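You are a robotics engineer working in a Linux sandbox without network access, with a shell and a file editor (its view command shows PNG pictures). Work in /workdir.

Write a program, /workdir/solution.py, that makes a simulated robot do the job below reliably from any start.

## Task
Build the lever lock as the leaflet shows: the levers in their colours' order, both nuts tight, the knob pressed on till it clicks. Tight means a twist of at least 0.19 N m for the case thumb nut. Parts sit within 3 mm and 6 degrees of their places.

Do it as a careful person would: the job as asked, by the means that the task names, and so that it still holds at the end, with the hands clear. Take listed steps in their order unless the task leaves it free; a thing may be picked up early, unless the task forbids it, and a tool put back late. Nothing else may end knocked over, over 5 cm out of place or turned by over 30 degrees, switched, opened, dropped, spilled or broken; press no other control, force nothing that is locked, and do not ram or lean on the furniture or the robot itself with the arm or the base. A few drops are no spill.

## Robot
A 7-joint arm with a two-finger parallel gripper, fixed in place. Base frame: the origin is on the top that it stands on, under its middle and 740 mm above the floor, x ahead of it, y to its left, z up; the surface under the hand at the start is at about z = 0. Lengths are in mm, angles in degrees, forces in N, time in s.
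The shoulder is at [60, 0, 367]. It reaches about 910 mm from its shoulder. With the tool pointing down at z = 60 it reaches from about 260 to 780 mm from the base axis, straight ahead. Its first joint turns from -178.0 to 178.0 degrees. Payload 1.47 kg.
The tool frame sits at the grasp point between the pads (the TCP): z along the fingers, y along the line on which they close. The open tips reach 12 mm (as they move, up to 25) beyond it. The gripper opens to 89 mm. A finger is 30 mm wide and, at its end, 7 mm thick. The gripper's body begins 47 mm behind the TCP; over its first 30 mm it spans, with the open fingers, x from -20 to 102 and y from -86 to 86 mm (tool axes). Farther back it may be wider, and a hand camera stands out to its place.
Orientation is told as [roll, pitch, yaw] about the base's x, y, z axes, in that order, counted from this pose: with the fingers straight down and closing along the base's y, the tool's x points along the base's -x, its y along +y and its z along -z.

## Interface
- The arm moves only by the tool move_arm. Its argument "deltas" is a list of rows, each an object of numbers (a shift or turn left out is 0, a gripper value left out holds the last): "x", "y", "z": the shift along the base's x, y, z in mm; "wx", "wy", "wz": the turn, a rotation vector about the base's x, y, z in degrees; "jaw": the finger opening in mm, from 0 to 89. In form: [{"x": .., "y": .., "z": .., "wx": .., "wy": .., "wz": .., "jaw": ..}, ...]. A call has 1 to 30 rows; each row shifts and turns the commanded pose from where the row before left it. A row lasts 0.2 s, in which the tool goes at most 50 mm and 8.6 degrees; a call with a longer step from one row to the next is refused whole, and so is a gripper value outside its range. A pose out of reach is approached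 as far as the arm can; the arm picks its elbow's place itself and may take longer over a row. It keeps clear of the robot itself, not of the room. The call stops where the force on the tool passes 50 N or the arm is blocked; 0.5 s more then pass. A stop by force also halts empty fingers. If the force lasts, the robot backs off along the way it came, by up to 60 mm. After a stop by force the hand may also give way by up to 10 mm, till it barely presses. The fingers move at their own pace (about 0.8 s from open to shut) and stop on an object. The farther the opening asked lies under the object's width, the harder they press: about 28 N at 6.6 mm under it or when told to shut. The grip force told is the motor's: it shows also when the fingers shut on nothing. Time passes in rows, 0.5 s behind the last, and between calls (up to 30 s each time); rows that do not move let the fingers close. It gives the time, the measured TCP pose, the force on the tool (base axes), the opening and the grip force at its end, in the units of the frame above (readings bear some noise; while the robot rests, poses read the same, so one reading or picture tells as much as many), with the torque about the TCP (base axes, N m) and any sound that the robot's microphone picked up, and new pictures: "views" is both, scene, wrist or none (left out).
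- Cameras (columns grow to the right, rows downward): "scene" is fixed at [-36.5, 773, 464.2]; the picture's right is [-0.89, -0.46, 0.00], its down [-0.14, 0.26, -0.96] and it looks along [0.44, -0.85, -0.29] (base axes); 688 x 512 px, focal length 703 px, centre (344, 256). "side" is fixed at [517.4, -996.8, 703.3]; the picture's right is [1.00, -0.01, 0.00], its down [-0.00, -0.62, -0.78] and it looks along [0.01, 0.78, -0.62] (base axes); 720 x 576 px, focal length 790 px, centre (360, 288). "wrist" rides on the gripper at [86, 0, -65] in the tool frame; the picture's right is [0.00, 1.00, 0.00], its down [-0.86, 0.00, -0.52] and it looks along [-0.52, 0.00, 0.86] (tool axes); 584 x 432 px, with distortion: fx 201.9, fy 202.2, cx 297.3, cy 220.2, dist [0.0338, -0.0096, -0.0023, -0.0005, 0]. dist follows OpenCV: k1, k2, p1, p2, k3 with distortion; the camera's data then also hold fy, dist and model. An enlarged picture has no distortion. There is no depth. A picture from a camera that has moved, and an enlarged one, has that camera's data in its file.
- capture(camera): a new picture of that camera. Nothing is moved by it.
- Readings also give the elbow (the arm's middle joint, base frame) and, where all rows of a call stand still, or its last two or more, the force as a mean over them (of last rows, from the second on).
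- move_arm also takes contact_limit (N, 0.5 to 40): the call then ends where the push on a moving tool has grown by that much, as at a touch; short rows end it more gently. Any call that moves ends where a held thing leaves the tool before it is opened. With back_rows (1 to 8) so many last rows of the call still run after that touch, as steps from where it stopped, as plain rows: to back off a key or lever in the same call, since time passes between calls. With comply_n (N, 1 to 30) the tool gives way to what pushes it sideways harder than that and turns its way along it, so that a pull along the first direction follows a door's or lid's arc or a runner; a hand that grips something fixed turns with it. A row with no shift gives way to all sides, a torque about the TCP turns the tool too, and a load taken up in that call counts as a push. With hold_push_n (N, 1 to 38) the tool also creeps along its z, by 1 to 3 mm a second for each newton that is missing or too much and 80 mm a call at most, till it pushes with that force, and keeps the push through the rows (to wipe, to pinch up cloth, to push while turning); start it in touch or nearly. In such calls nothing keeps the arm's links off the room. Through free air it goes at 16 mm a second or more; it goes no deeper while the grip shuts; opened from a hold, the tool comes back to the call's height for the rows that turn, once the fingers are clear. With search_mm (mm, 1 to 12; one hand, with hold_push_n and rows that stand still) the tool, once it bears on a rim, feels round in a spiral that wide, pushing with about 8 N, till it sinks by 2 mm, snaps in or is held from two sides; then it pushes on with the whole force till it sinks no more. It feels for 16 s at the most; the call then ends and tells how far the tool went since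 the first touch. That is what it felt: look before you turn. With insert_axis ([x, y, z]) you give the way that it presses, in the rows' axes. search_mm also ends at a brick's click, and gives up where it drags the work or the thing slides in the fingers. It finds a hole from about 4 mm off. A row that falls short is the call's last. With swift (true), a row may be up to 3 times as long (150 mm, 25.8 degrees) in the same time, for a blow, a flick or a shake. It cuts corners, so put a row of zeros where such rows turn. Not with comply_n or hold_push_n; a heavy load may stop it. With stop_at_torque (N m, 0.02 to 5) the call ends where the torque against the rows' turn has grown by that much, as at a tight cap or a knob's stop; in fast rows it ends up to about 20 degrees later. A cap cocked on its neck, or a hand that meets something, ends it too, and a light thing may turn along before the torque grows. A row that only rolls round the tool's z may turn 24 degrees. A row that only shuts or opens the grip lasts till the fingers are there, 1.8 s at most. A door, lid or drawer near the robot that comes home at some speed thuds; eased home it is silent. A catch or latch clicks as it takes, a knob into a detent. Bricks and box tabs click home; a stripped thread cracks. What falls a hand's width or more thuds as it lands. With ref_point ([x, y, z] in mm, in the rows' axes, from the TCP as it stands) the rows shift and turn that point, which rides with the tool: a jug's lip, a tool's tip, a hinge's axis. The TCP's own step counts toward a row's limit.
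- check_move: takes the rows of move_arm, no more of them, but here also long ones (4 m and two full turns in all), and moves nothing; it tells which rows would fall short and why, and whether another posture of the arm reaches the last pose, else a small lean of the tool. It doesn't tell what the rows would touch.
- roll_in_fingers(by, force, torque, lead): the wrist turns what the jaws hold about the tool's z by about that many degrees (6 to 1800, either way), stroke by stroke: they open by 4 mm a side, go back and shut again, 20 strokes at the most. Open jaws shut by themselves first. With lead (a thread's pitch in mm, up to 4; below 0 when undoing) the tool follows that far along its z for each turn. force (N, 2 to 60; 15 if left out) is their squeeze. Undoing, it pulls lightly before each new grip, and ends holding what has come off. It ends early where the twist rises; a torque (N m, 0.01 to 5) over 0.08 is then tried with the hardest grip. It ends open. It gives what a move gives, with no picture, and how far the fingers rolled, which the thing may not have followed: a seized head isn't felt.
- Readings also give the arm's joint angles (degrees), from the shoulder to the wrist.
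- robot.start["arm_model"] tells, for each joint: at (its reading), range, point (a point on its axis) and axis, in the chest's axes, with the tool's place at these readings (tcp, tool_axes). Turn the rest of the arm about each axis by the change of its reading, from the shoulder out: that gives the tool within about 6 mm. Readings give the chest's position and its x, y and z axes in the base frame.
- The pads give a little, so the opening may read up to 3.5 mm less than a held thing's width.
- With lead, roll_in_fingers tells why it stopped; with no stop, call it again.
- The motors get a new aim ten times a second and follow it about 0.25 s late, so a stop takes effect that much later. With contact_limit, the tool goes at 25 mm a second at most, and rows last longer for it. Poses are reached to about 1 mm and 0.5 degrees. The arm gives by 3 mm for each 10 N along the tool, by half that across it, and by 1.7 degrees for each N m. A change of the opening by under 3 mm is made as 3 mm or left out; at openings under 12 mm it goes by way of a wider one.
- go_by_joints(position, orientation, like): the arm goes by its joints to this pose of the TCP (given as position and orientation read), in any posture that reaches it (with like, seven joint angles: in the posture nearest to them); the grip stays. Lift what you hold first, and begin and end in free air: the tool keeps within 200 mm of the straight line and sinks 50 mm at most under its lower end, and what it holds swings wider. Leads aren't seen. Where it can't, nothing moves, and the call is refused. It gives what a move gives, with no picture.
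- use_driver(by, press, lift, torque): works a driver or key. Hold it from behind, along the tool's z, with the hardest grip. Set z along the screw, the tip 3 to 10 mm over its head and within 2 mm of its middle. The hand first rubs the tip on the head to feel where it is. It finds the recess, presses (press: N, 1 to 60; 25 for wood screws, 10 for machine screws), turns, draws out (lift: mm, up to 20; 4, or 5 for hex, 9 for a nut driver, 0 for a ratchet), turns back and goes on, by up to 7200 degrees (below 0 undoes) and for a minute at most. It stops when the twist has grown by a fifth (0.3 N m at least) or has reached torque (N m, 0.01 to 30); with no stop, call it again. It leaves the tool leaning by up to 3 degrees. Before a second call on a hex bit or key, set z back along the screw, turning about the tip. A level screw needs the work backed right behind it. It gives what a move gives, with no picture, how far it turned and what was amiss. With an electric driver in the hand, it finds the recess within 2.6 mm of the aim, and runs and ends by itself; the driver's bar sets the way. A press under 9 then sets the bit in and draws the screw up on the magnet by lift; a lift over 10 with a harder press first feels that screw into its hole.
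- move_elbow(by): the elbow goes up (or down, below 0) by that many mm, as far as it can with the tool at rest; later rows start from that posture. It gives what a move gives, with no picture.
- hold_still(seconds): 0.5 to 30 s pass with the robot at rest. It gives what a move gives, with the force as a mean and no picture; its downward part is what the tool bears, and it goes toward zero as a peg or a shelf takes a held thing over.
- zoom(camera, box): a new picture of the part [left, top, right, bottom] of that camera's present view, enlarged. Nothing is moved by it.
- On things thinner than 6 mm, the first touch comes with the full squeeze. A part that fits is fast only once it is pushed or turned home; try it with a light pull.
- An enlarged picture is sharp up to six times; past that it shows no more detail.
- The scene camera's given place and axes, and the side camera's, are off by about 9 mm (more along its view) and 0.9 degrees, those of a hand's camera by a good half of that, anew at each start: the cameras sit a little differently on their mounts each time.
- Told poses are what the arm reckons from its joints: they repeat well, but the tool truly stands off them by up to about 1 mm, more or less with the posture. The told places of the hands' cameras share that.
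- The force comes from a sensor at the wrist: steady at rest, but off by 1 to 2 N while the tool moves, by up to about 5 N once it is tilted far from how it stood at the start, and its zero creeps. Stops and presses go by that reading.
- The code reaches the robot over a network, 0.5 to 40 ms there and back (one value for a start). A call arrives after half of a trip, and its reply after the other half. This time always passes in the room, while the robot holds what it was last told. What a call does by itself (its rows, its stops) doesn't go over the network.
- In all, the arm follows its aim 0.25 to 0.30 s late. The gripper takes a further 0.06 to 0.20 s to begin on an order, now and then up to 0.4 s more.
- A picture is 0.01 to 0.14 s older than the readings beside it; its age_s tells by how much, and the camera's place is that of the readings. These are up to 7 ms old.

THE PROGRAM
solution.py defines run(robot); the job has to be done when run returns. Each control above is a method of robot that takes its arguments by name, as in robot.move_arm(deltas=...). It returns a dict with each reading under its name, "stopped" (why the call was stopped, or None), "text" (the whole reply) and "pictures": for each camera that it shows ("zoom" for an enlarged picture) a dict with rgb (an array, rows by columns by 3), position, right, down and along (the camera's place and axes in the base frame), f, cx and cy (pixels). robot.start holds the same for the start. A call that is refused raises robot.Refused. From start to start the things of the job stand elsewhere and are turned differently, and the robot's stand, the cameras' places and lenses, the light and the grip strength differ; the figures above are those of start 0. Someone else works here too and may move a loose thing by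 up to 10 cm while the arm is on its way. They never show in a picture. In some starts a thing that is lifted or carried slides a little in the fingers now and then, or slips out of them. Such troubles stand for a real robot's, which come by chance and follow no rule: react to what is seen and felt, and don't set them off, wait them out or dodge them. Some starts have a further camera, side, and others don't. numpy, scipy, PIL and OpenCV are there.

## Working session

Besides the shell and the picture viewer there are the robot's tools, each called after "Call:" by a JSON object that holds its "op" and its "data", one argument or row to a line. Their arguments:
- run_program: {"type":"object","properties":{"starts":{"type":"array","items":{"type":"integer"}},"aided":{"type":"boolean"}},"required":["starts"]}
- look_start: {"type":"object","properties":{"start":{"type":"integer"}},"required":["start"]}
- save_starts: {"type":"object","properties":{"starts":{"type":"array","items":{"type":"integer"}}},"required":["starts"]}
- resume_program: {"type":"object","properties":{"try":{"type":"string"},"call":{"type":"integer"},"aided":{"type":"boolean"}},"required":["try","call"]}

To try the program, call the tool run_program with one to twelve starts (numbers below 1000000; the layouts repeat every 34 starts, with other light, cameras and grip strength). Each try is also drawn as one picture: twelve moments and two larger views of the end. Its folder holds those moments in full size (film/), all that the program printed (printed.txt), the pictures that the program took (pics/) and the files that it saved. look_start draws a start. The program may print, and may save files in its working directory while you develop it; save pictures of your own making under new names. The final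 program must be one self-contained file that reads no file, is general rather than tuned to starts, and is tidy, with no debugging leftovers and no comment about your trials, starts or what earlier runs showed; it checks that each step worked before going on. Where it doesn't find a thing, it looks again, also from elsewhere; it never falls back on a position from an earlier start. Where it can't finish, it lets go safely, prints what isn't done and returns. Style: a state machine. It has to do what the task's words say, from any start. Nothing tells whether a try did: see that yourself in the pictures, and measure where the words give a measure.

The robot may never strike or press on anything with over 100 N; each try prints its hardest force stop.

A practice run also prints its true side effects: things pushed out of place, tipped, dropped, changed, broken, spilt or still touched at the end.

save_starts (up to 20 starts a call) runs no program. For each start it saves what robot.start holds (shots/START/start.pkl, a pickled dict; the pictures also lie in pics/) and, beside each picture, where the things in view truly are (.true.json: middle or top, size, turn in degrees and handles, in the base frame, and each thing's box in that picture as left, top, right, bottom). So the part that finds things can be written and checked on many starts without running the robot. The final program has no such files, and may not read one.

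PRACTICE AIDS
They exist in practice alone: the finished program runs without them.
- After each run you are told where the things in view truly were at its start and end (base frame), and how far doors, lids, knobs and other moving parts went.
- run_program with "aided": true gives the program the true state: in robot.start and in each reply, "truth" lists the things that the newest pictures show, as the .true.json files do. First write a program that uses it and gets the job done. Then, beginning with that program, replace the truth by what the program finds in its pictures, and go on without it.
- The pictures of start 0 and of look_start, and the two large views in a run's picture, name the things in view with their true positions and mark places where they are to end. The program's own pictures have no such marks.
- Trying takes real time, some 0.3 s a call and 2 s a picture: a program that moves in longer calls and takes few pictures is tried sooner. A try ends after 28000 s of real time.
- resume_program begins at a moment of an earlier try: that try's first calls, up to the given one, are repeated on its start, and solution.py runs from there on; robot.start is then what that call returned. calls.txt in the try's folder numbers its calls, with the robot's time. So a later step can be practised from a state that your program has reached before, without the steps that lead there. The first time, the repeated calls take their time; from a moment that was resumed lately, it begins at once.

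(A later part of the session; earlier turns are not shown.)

```bash
cd /workdir; ls -la . src dev runs; cat src/a_head.py
```

```text
.:
total 44
drwxr-xr-x  8 agent agent 4096 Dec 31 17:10 .
drwxr-xr-x 22 root  root  4096 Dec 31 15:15 ..
drwxr-xr-x  2 agent agent 4096 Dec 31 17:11 dev
drwxr-xr-x  2 agent agent 4096 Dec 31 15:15 pics
drwxr-xr-x  8 agent agent 4096 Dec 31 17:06 runs
drwxr-xr-x 42 agent agent 4096 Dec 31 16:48 shots
-rw-r--r--  1 agent agent 5048 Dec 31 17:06 solution.py
drwxr-xr-x  2 agent agent 4096 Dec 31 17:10 src
drwxr-xr-x  3 agent agent 4096 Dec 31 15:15 start0

dev:
total 5820
drwxr-xr-x 2 agent agent    4096 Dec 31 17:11 .
drwxr-xr-x 8 agent agent    4096 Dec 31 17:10 ..
-rw-r--r-- 1 agent agent    3119 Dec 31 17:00 ba.py
-rw-r--r-- 1 agent agent    4099 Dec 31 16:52 base0.py
-rw-r--r-- 1 agent agent     985 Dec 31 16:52 e1.py
-rw-r--r-- 1 agent agent    2059 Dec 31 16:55 e2.py
-rw-r--r-- 1 agent agent    2722 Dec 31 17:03 e3.py
-rw-r--r-- 1 agent agent     949 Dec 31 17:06 e4.py
-rw-r--r-- 1 agent agent    4588 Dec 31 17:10 fitdims.py
-rw-r--r-- 1 agent agent     176 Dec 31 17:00 he_006_start17.npy
-rw-r--r-- 1 agent agent     176 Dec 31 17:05 he_007_start22.npy
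-rw-r--r-- 1 agent agent    2485 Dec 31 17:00 meas.py
-rw-r--r-- 1 agent agent 5185066 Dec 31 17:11 s.png
-rw-r--r-- 1 agent agent  684555 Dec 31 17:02 s2.png
-rw-r--r-- 1 agent agent    4501 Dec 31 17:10 shapes_p.py
-rw-r--r-- 1 agent agent     768 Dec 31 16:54 sheet.py
-rw-r--r-- 1 agent agent     842 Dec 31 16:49 t2.py
-rw-r--r-- 1 agent agent     665 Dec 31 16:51 t3.py
-rw-r--r-- 1 agent agent     568 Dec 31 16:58 tags.py
-rw-r--r-- 1 agent agent     755 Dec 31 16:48 truths.py

runs:
total 32
drwxr-xr-x 8 agent agent 4096 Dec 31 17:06 .
drwxr-xr-x 8 agent agent 4096 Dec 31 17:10 ..
drwxr-xr-x 3 agent agent 4096 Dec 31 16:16 002_start1
drwxr-xr-x 4 agent agent 4096 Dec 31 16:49 004_start0
drwxr-xr-x 4 agent agent 4096 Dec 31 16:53 005_start17
drwxr-xr-x 4 agent agent 4096 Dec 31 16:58 006_start17
drwxr-xr-x 4 agent agent 4096 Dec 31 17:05 007_start22
drwxr-xr-x 4 agent agent 4096 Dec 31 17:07 008_start22

src:
total 36
drwxr-xr-x 2 agent agent  4096 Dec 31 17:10 .
drwxr-xr-x 8 agent agent  4096 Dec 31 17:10 ..
-rw-r--r-- 1 agent agent  5165 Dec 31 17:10 a_head.py
-rw-r--r-- 1 agent agent 10033 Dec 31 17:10 b_solids.py
-rw-r--r-- 1 agent agent  8110 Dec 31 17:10 d_vision.py
"""Builds the lever lock.

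The cameras are calibrated on the lock case, the parts are found by fitting solid models to the edges in
the pictures, and a state machine carries each part to its seat: look, plan, pick, check the hold, insert,
check the seat. Lengths are in mm, angles in degrees, poses are 4 x 4 matrices in the base frame.
"""
from collections import namedtuple
from dataclasses import dataclass, field
from functools import cached_property, lru_cache

import cv2
import numpy as np
from scipy.optimize import least_squares
from scipy.spatial import ConvexHull
from scipy.spatial.transform import Rotation

# ---------------------------------------------------------------------------------------------- geometry

EX, EY, EZ = np.eye(3)


def norm(v):
    return np.linalg.norm(v, axis=-1)


def unit(v):
    v = np.asarray(v, float)
    return v / np.maximum(norm(v), 1e-9)[..., None]


def rigid(rotation=np.eye(3), place=(0, 0, 0)):
    pose = np.eye(4)
    pose[:3, :3], pose[:3, 3] = rotation, place
    return pose


def shift(x=0.0, y=0.0, z=0.0):
    return rigid(place=(x, y, z))


def turn(x=0.0, y=0.0, z=0.0):
    """The turn by a rotation vector."""
    return rigid(cv2.Rodrigues(np.radians([x, y, z]))[0])


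def rotation_vector(pose):
    return np.degrees(Rotation.from_matrix(pose[:3, :3]).as_rotvec())


def inverse(pose):
    return rigid(pose[:3, :3].T, -pose[:3, :3].T @ pose[:3, 3])


def apply(pose, points):
    return np.asarray(points, float) @ pose[:3, :3].T + pose[:3, 3]


def undo(pose, points):
    return (np.asarray(points, float) - pose[:3, 3]) @ pose[:3, :3]


def nudged(pose, step, pivot=None):
    """The pose after a step (shift, rotation vector) about a pivot, by default its own origin."""
    pivot = pose[:3, 3] if pivot is None else pivot
    return shift(*(pivot + step[:3])) @ turn(*step[3:]) @ shift(*-pivot) @ pose


def step_between(a, b, point=(0, 0, 0)):
    """The shift of a body's point and the rotation vector that lead from pose a to pose b."""
    return np.r_[apply(b, point) - apply(a, point), rotation_vector(b @ inverse(a))]


def angle_between(a, b):
    return np.degrees(np.arccos(np.clip(np.sum(unit(a) * unit(b), axis=-1), -1, 1)))


def aligning(a, b):
    """The least turn that takes direction a to direction b."""
    return turn(*unit(np.cross(a, b)) * angle_between(a, b))


def heading(v):
    return np.degrees(np.arctan2(v[1], v[0]))


def wrapped(angle):
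    return (angle + 180) % 360 - 180


def lattice(*axes):
    return np.stack(np.meshgrid(*axes, indexing="ij"), -1).reshape(-1, len(axes))


def span(low, high, step):
    return np.linspace(low, high, int(np.ceil((high - low) / step - 1e-6)) + 1)


def arc(x, y, radius, start=0, end=360):
    angles = np.radians(span(start, end, 10 if end > start else -10))[:36]
    return list(zip(x + radius * np.cos(angles), y + radius * np.sin(angles)))


def rectangle(x0, x1, y0, y1, radius=0):
    if not radius:
        return [(x0, y0), (x1, y0), (x1, y1), (x0, y1)]
    corners = rectangle(x0 + radius, x1 - radius, y0 + radius, y1 - radius)
    return [p for (x, y), a in zip(corners, (180, 270, 0, 90)) for p in arc(x, y, radius, a, a + 90)]


class Boxes:
    """A set of oriented boxes, each given by a pose and its limits (x0, x1, y0, y1, z0, z1)."""

    def __init__(self, items):
        self.items = list(items)
        limits = np.array([lim for _, lim in self.items], float).reshape(-1, 3, 2)
        self.half = np.abs(limits[..., 1] - limits[..., 0]) / 2
        self.poses = np.array([pose @ shift(*mid) for (pose, _), mid in zip(self.items, limits.mean(2))])

    def __add__(self, other):
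        return Boxes(self.items + other.items)

    def moved(self, by):
        return Boxes((by @ pose, limits) for pose, limits in self.items)

    def local(self, points):
        return (points[None] - self.poses[:, None, :3, 3]) @ self.poses[:, :3, :3]

    def gaps(self, points):
        """Each box's distance from the nearest of the points; below zero where one lies inside."""
        if not len(points):
            return np.full(len(self.half), 99.0)
        out = np.abs(self.local(points)) - self.half[:, None]
        return (norm(np.maximum(out, 0)) + np.minimum(out.max(2), 0)).min(1)

    def hide(self, points, eye):
        near, far = slab(self.local(points), self.local(eye[None]), self.half[:, None])
        return (far > near).any(0)

    def outline(self, step):
        """Points along all edges of the boxes."""
        points = []
        for pose, half in zip(self.poses, self.half):
            for axis in range(3):
                points.append(apply(pose, lattice(*[span(-h, h, step) if i == axis else (-h, h)
                                                    for i, h in enumerate(half)])))
        return np.vstack(points)


def slab(start, end, half):
    """The share of the way from start to end at which it enters and leaves a box around the origin."""
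    way = end - start
    way = np.where(np.abs(way) < 1e-9, 1e-9, way)
    a, b = (-half - start) / way, (half - start) / way
    return np.maximum(np.minimum(a, b).max(-1), 0), np.minimum(np.maximum(a, b).min(-1), 1)
```

```bash
cd /workdir; cat src/b_solids.py; cat src/d_vision.py
```

```text
# ------------------------------------------------------------------------------------------ solid models

SAMPLE = 1.5        # spacing of the points on a model's edges and faces
CREASE = 28         # faces that meet at a larger angle show an edge


def walk(loop, closed=True):
    """Evenly spaced points along a polygon, with its direction there."""
    loop = np.array(list(loop) + list(loop[:1]) * closed, float)
    run = np.r_[0, np.cumsum(norm(np.diff(loop, axis=0)))]
    count = max(3, round(run[-1] / SAMPLE))
    at = (np.arange(count) + 0.5) * run[-1] / count
    points = np.c_[np.interp(at, run, loop[:, 0]), np.interp(at, run, loop[:, 1])]
    return points, unit(np.diff(loop, axis=0))[np.searchsorted(run, at) - 1]


def lift(points, z=0.0):
    return np.c_[points, np.broadcast_to(z, len(points))]


def edge_rows(point, along, face, other_face, sharp):
    rows = np.broadcast_arrays(point, along, face, other_face, np.full((len(point), 1), float(sharp)))
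    return np.hstack(rows)[:, :13]


class Section:
    """A flat region, with the depth of any point inside it."""

    def __init__(self, loops):
        self.low = np.min(loops[0], axis=0) - 1
        size = np.max(loops[0], axis=0) + 1 - self.low
        self.cell = max(0.1, size.max() / 900)
        mask = np.zeros(np.ceil(size / self.cell).astype(int)[::-1], np.uint8)
        cv2.fillPoly(mask, [np.int32((np.array(loop) - self.low) / self.cell) for loop in loops], 1)
        self.map = cv2.distanceTransform(mask, cv2.DIST_L2, 3).T * self.cell

    def depth(self, points):
        cell = np.clip(((points - self.low) / self.cell).astype(int), 0, np.array(self.map.shape) - 1)
        return self.map[cell[:, 0], cell[:, 1]]


class Prism:
    """An outline with holes, drawn out along the z of a frame. A solid with trust 0 only hides and blocks."""

    def __init__(self, outline, z0, z1, holes=(), frame=np.eye(4), trust=1.0):
        self.loops, self.z0, self.z1, self.frame, self.trust = [outline, *holes], z0, z1, frame, trust
        self.rims = np.zeros((0, 6))
        rows = []
        for number, loop in enumerate(self.loops):
            loop = np.array(loop, float)
            if (cv2.contourArea(np.float32(loop), True) > 0) != (number == 0):
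                loop = loop[::-1]
            points, along = walk(loop)
            for z, cap in ((z0, -EZ), (z1, EZ)):
                rows.append(edge_rows(lift(points, z), lift(along), np.cross(lift(along), EZ), cap, True))
            walls = np.cross(unit(lift(np.roll(loop, -1, 0) - loop)), EZ)
            heights = walk([(z0, 0), (z1, 0)], False)[0][:, 0]
            for corner, a, b in zip(loop, walls, np.roll(walls, 1, 0)):
                points = lift(np.tile(corner, (len(heights), 1)), heights)
                rows.append(edge_rows(points, EZ, a, b, angle_between(a, b) > CREASE))
        rows = np.vstack(rows)
        self.edges = np.c_[apply(frame, rows[:, :3]),
                           (rows[:, 3:12].reshape(-1, 3, 3) @ frame[:3, :3].T).reshape(-1, 9), rows[:, 12]]

    @cached_property
    def section(self):
        return Section(self.loops)

    def depth(self, points):
        p = undo(self.frame, points)
        return np.minimum(self.section.depth(p[:, :2]), np.minimum(p[:, 2] - self.z0, self.z1 - p[:, 2]))

    def skin(self):
        low, high = np.min(self.loops[0], axis=0), np.max(self.loops[0], axis=0)
        cap = lattice(span(low[0], high[0], 2), span(low[1], high[1], 2))
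        cap = cap[self.section.depth(cap) > 0.3]
        wall = np.vstack([np.vstack([walk(loop)[0], loop]) for loop in self.loops])
        layers = [lift(wall, z) for z in span(self.z0, self.z1, 2)]
        return apply(self.frame, np.vstack(layers + [lift(cap, self.z0), lift(cap, self.z1)]))


class Lathe:
    """A profile of (radius, z), from the bottom out, up and in again, turned about an upright axis."""

    def __init__(self, profile, x=0.0, y=0.0, trust=1.0):
        self.profile, self.axis, self.trust = np.array(profile, float), np.array([x, y, 0]), trust
        points, along = walk(self.profile)
        self.rims = np.c_[np.tile((x, y), (len(points), 1)), points, along[:, 1], -along[:, 0]]
        self.rims = self.rims[(points[:, 0] > 0.5) & (np.abs(along[:, 1]) > 0.05)]
        sides = unit(np.roll(self.profile, -1, 0) - self.profile) @ [[0, -1], [1, 0]]
        rows = [np.zeros((0, 13))]
        for (radius, z), a, b in zip(self.profile, sides, np.roll(sides, 1, 0)):
            if radius > 0 and angle_between(a, b) > CREASE:
                out = self.spokes(radius)
                rows.append(edge_rows(self.axis + out * radius + EZ * z, np.cross(EZ, out),
                                      out * a[0] + EZ * a[1], out * b[0] + EZ * b[1], True))
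        self.edges = np.vstack(rows)

    @staticmethod
    def spokes(radius):
        angles = np.linspace(0, 2 * np.pi, max(12, round(2 * np.pi * radius / SAMPLE)), endpoint=False)
        return lift(np.c_[np.cos(angles), np.sin(angles)])

    @cached_property
    def section(self):
        return Section([np.c_[np.where(self.profile[:, 0] > 0, self.profile[:, 0], -2), self.profile[:, 1]]])

    def depth(self, points):
        return self.section.depth(np.c_[norm((points - self.axis)[:, :2]), points[:, 2]])

    def skin(self):
        rings = np.vstack([walk(self.profile)[0], self.profile])
        return np.vstack([self.axis + self.spokes(r) * r + EZ * z for r, z in rings if r > 0.2])


def block(x0, x1, y0, y1, z0, z1, trust=1.0):
    return Prism(rectangle(x0, x1, y0, y1), z0, z1, trust=trust)


def pin(x, y, radius, z0, z1, tip, taper):
    return Lathe([(0, z0), (radius, z0), (radius, z1 - taper), (tip, z1), (0, z1)], x, y)


def tube(x, y, inner, outer, z0, z1):
    return Lathe([(inner, z0), (outer, z0), (outer, z1), (inner, z1)], x, y)


class Shape:
    """A rigid body made of solids. It tells which of its edges a camera sees and what it hides."""

    def __init__(self, *solids, cell=0.5):
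        self.solids, self.cell = solids, cell
        seen = [s for s in solids if s.trust]
        self.edges = np.vstack([lift(s.edges, s.trust) for s in seen] + [np.zeros((0, 14))])
        self.rims = np.vstack([lift(s.rims, s.trust) for s in seen] + [np.zeros((0, 7))])

    @cached_property
    def skin(self):
        return np.vstack([s.skin() for s in self.solids])

    @cached_property
    def hull(self):
        return self.skin[ConvexHull(self.skin).vertices]

    @cached_property
    def middle(self):
        return (self.hull.min(0) + self.hull.max(0)) / 2

    @cached_property
    def half(self):
        return self.hull.max(0) - self.middle

    @cached_property
    def radius(self):
        return norm(self.hull - self.middle).max()

    @cached_property
    def core(self):
        """Voxels that lie well inside the body."""
        low = self.middle - self.half
        core = np.zeros((2 * self.half / self.cell).astype(int) + 1, bool)
        for solid in self.solids:
            skin = solid.skin()
            first, last = ((skin.min(0) - low) / self.cell).astype(int), ((skin.max(0) - low) / self.cell).astype(int)
            last = np.minimum(last, np.array(core.shape) - 1)
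            sheet = lattice(*(np.arange(first[i], last[i] + 1) for i in range(2)))
            for k in range(first[2], last[2] + 1):
                inside = solid.depth(low + (lift(sheet, k) + 0.5) * self.cell) > 0.9 * self.cell
                core[sheet[inside, 0], sheet[inside, 1], k] = True
        return core

    def holds(self, points):
        cells = np.floor((points - self.middle + self.half) / self.cell).astype(int)
        kept = np.clip(cells, 0, np.array(self.core.shape) - 1)
        return self.core[kept[..., 0], kept[..., 1], kept[..., 2]] & (kept == cells).all(-1)

    def hide(self, points, eye):
        near, far = slab(points - self.middle, eye - self.middle, self.half)
        hidden = np.zeros(len(points), bool)
        rays = np.flatnonzero(far > near)
        if len(rays):
            way = eye - points[rays]
            count = int(((far - near)[rays] * norm(way)).max() / (2.5 * self.cell)) + 2
            at = near[rays, None] + (far - near)[rays, None] * np.linspace(0, 1, count)
            hidden[rays] = self.holds(points[rays, None] + at[..., None] * way[:, None]).any(1)
        return hidden

    def contour(self, eye, most=None):
        """Points on the creases and rims that face the eye, their directions and their weights."""
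        e = self.edges
        ray = eye - e[:, :3]
        a, b = np.sum(ray * e[:, 6:9], 1) > 0, np.sum(ray * e[:, 9:12], 1) > 0
        e = e[(a != b) | (a & (e[:, 12] > 0))]
        points, along, weight = [e[:, :3]], [e[:, 3:6]], [e[:, 13]]
        x, y, radius, z, outward, upward, trust = self.rims.T
        off = np.maximum(np.hypot(eye[0] - x, eye[1] - y), 1e-6)
        cosine = (outward * radius + upward * (z - eye[2])) / (outward * off)
        ok = np.abs(cosine) < 1
        for side in (1, -1):
            angle = (np.arctan2(eye[1] - y, eye[0] - x) + side * np.arccos(np.clip(cosine, -1, 1)))[ok]
            out = np.c_[np.cos(angle), np.sin(angle)]
            points.append(lift(np.c_[x, y][ok] + out * radius[ok, None], z[ok]))
            along.append(unit(np.cross(lift(out * outward[ok, None], upward[ok]), eye - points[-1])))
            weight.append(trust[ok])
        points, along, weight = np.vstack(points), np.vstack(along), np.concatenate(weight)
        weight = weight * norm(np.cross(along, unit(eye - points)))
        keep = np.flatnonzero(weight > 0.1)
        if most and len(keep) > most:
            keep = keep[np.linspace(0, len(keep) - 1, most).astype(int)]
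        keep = keep[~self.hide(points[keep], eye)]
        return points[keep], along[keep], weight[keep]


class Body(namedtuple("Body", "shape pose")):
    def hide(self, points, eye):
        return self.shape.hide(undo(self.pose, points), undo(self.pose, eye))

    @property
    def middle(self):
        return apply(self.pose, self.shape.middle)


# ------------------------------------------------------------------------------------------------ vision

Fit = namedtuple("Fit", "pose score seen")     # score: how much of the model's edges the pictures bear out
BINS = 8                                        # edge directions told apart in the coarse search


def camera_pose(picture):
    axes = np.c_[picture["right"], picture["down"], picture["along"]]
    return rigid(Rotation.from_matrix(axes).as_matrix(), picture["position"])


def sample(image, pixels, fill=0):
    pixels = np.float32(pixels)
    return cv2.remap(image, pixels[..., 0], pixels[..., 1], cv2.INTER_LINEAR, borderValue=(fill,) * 4)


class View:
    """A picture without distortion, its camera's pose, and the boxes that stood in the way."""

    def __init__(self, picture, pose, screens=None):
        self.rgb, self.pose, self.screens = picture["rgb"], pose, screens
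        self.f, self.centre = picture["f"], np.array([picture["cx"], picture["cy"]]) - 0.5
        self.size = np.array(self.rgb.shape[1::-1])
        self._edge_maps = {}

    @property
    def eye(self):
        return self.pose[:3, 3]

    def project(self, points):
        p = undo(self.pose, points)
        return p[..., :2] / np.maximum(p[..., 2:], 1.0) * self.f + self.centre

    def shows(self, pixels, margin=2):
        return ((pixels > margin) & (pixels < self.size - 1 - margin)).all(-1)

    def scale(self, point):
        """Pixels per mm at a point."""
        return self.f / max(undo(self.pose, point)[2], 1.0)

    @staticmethod
    def slopes_of(image, blur):
        image = cv2.GaussianBlur(np.float32(image), (0, 0), blur)
        return cv2.Sobel(image, -1, 1, 0, scale=1 / 8), cv2.Sobel(image, -1, 0, 1, scale=1 / 8)

    @cached_property
    def slopes(self):
        return self.slopes_of(self.rgb, 0.8)

    def contour(self, body, others=(), most=None):
        """The visible edge points of a body, with their weights, their pixels and the edges' normals there."""
        points, along, weight = body.shape.contour(undo(body.pose, self.eye), most)
        points = apply(body.pose, points)
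        pixels = self.project(points)
        keep = self.shows(pixels)
        for other in (*others, self.screens):
            if other is not None and keep.any():
                keep[keep] = ~other.hide(points[keep], self.eye)
        points, pixels = points[keep], pixels[keep]
        along = self.project(points + 0.1 * along[keep] @ body.pose[:3, :3].T) - pixels
        return points, weight[keep], pixels, unit(along) @ [[0, 1], [-1, 0]]

    def edges_across(self, pixels, normals, reach, count=4):
        """The offsets and strengths (0 to 1) of the best edges on a line across each point."""
        offsets = np.arange(-reach - 1, reach + 2)
        line = pixels[:, None] + offsets[:, None] * normals[:, None]
        gx, gy = (sample(slope, line) for slope in self.slopes)
        nx, ny = normals[:, 0, None, None], normals[:, 1, None, None]
        across, along = norm(gx * nx + gy * ny), norm(gy * nx - gx * ny)
        left, mid, right = across[:, :-2], across[:, 1:-1], across[:, 2:]
        strongest = cv2.dilate(across, np.ones((1, 7)))[:, 1:-1]
        peak = (mid > left) & (mid >= right) & (mid > 0.5 * strongest)
        strength = np.maximum(mid - 1.5 * along[:, 1:-1] - 0.8, 0) * peak
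        offset = offsets[1:-1] + 0.5 * (right - left) / np.maximum(2 * mid - left - right, 1e-6) * peak
        best = np.argsort(-strength, 1)[:, :count]
        strength = np.take_along_axis(strength, best, 1)
        return np.take_along_axis(offset, best, 1), strength / (strength + 5)

    def motion(self, points, normals):
        """How far each edge point moves across its edge, in pixels, as it shifts by 1 mm along x, y and z."""
        p = undo(self.pose, points)
        local = np.c_[normals, -np.sum(normals * p[:, :2], 1) / p[:, 2]] * (self.f / p[:, 2:])
        return local @ self.pose[:3, :3].T

    def edge_maps(self, shrink):
        """A smaller picture of the strength of the nearby edges in each direction."""
        if shrink not in self._edge_maps:
            small = cv2.resize(self.rgb, None, fx=1 / shrink, fy=1 / shrink, interpolation=cv2.INTER_AREA)
            gx, gy = self.slopes_of(small, 0.6)
            maps = []
            for angle in np.arange(BINS) * np.pi / BINS:
                c, s = float(np.cos(angle)), float(np.sin(angle))
                strength = np.maximum(norm(gx * c + gy * s) - 1.2 * norm(gy * c - gx * s) - 1, 0)
                strength = cv2.dilate(strength / (strength + 10), np.ones((3, 3)))
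                maps.append(cv2.GaussianBlur(strength, (0, 0), 0.8) - 0.7 * cv2.blur(strength, (15, 15)))
            self._edge_maps[shrink] = np.pad(maps, ((0, 0), (1, 1), (1, 1)))
        return self._edge_maps[shrink]


def refine(body, views, others=(), spread=(3, 3, 3, 5, 5, 5), frame=np.eye(4), reach=3.0, slack=0.15, most=900):
    """Fits a body's pose to the edges in the views.

    spread is how far the pose may be off, along and about the axes of frame; reach is how far from the
    model an edge is sought, and slack how far the views may disagree, both in mm.
    """
    shape, pose = body
    axes = np.kron(np.eye(2), frame[:3, :3])
    prior = axes @ np.diag(1 / np.square(spread)) @ axes.T
    score = seen = 0.0
    rounds = np.geomspace(reach, min(reach, 4 * slack), 4 if reach > 1.5 else 2)
    for wide, narrow in zip(rounds, np.r_[rounds[1:], 2 * slack]):
        pivot = apply(pose, shape.middle)
        rows = []
        for view in views:
            points, weight, pixels, normals = view.contour(Body(shape, pose), others, most)
            if len(points) < 8:
                continue
            motion = view.motion(points, normals)
            scale = norm(motion)[:, None]
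            offset, strength = view.edges_across(pixels, normals, int(np.clip(wide * np.median(scale), 3, 45)))
            slope = np.c_[motion, np.radians(np.cross(points - pivot, motion))] / scale
            rows.append(np.c_[slope, offset / scale, strength, weight, np.maximum(slack, 0.7 / scale)])
        if not rows:
            return Fit(pose, 0.0, 0.0)
        slope, offset, strength, weight, blur = np.split(np.vstack(rows), (6, 10, 14, 15), axis=1)
        weight = weight[:, 0]
        back = step_between(pose, body.pose, shape.middle)
        step = np.zeros(6)
        for width in np.geomspace(wide / 2, narrow / 2, 6):
            width = np.maximum(width, blur)
            belief = strength * np.exp(-0.5 * np.square((offset - (slope @ step)[:, None]) / width))
            share = belief / (belief.sum(1, keepdims=True) + 0.15)
            worth = weight * min(0.3, 40 * len(rows) / weight.sum()) / np.square(width[:, 0])
            step = np.linalg.solve(slope.T @ (slope * (worth * share.sum(1))[:, None]) + prior,
                                   slope.T @ (worth * (share * offset).sum(1)) + prior @ back)
        pose = nudged(pose, step, pivot)
        match = strength * np.exp(-0.5 * np.square((offset - (slope @ step)[:, None]) / (1.5 * blur)))
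        score, seen = match.max(1) @ weight / weight.sum(), weight.sum()
    return Fit(pose, score, seen)


def sweep(body, views, shifts, others=(), cell=0.9):
    """How well a body's edges match the views at each of many shifts, on pictures of about cell mm a pixel."""
    total, weights = np.zeros(len(shifts)), 1e-6
    for view in views:
        _, weight, pixels, normals = view.contour(body, others, 220)
        if len(pixels) < 8:
            continue
        shrink = max(1, round(view.scale(body.middle) * cell))
        maps = view.edge_maps(shrink)
        moved = pixels[None] + (view.project(body.middle + shifts) - view.project(body.middle))[:, None]
        x, y = np.moveaxis(((moved + 0.5) / shrink + 1).astype(np.int32), -1, 0)
        bins = np.round(np.arctan2(normals[:, 1], normals[:, 0]) / np.pi * BINS).astype(int) % BINS
        total += maps[bins, np.clip(y, 0, maps.shape[1] - 1), np.clip(x, 0, maps.shape[2] - 1)] @ weight
        weights += weight.sum()
    return total / weights
```

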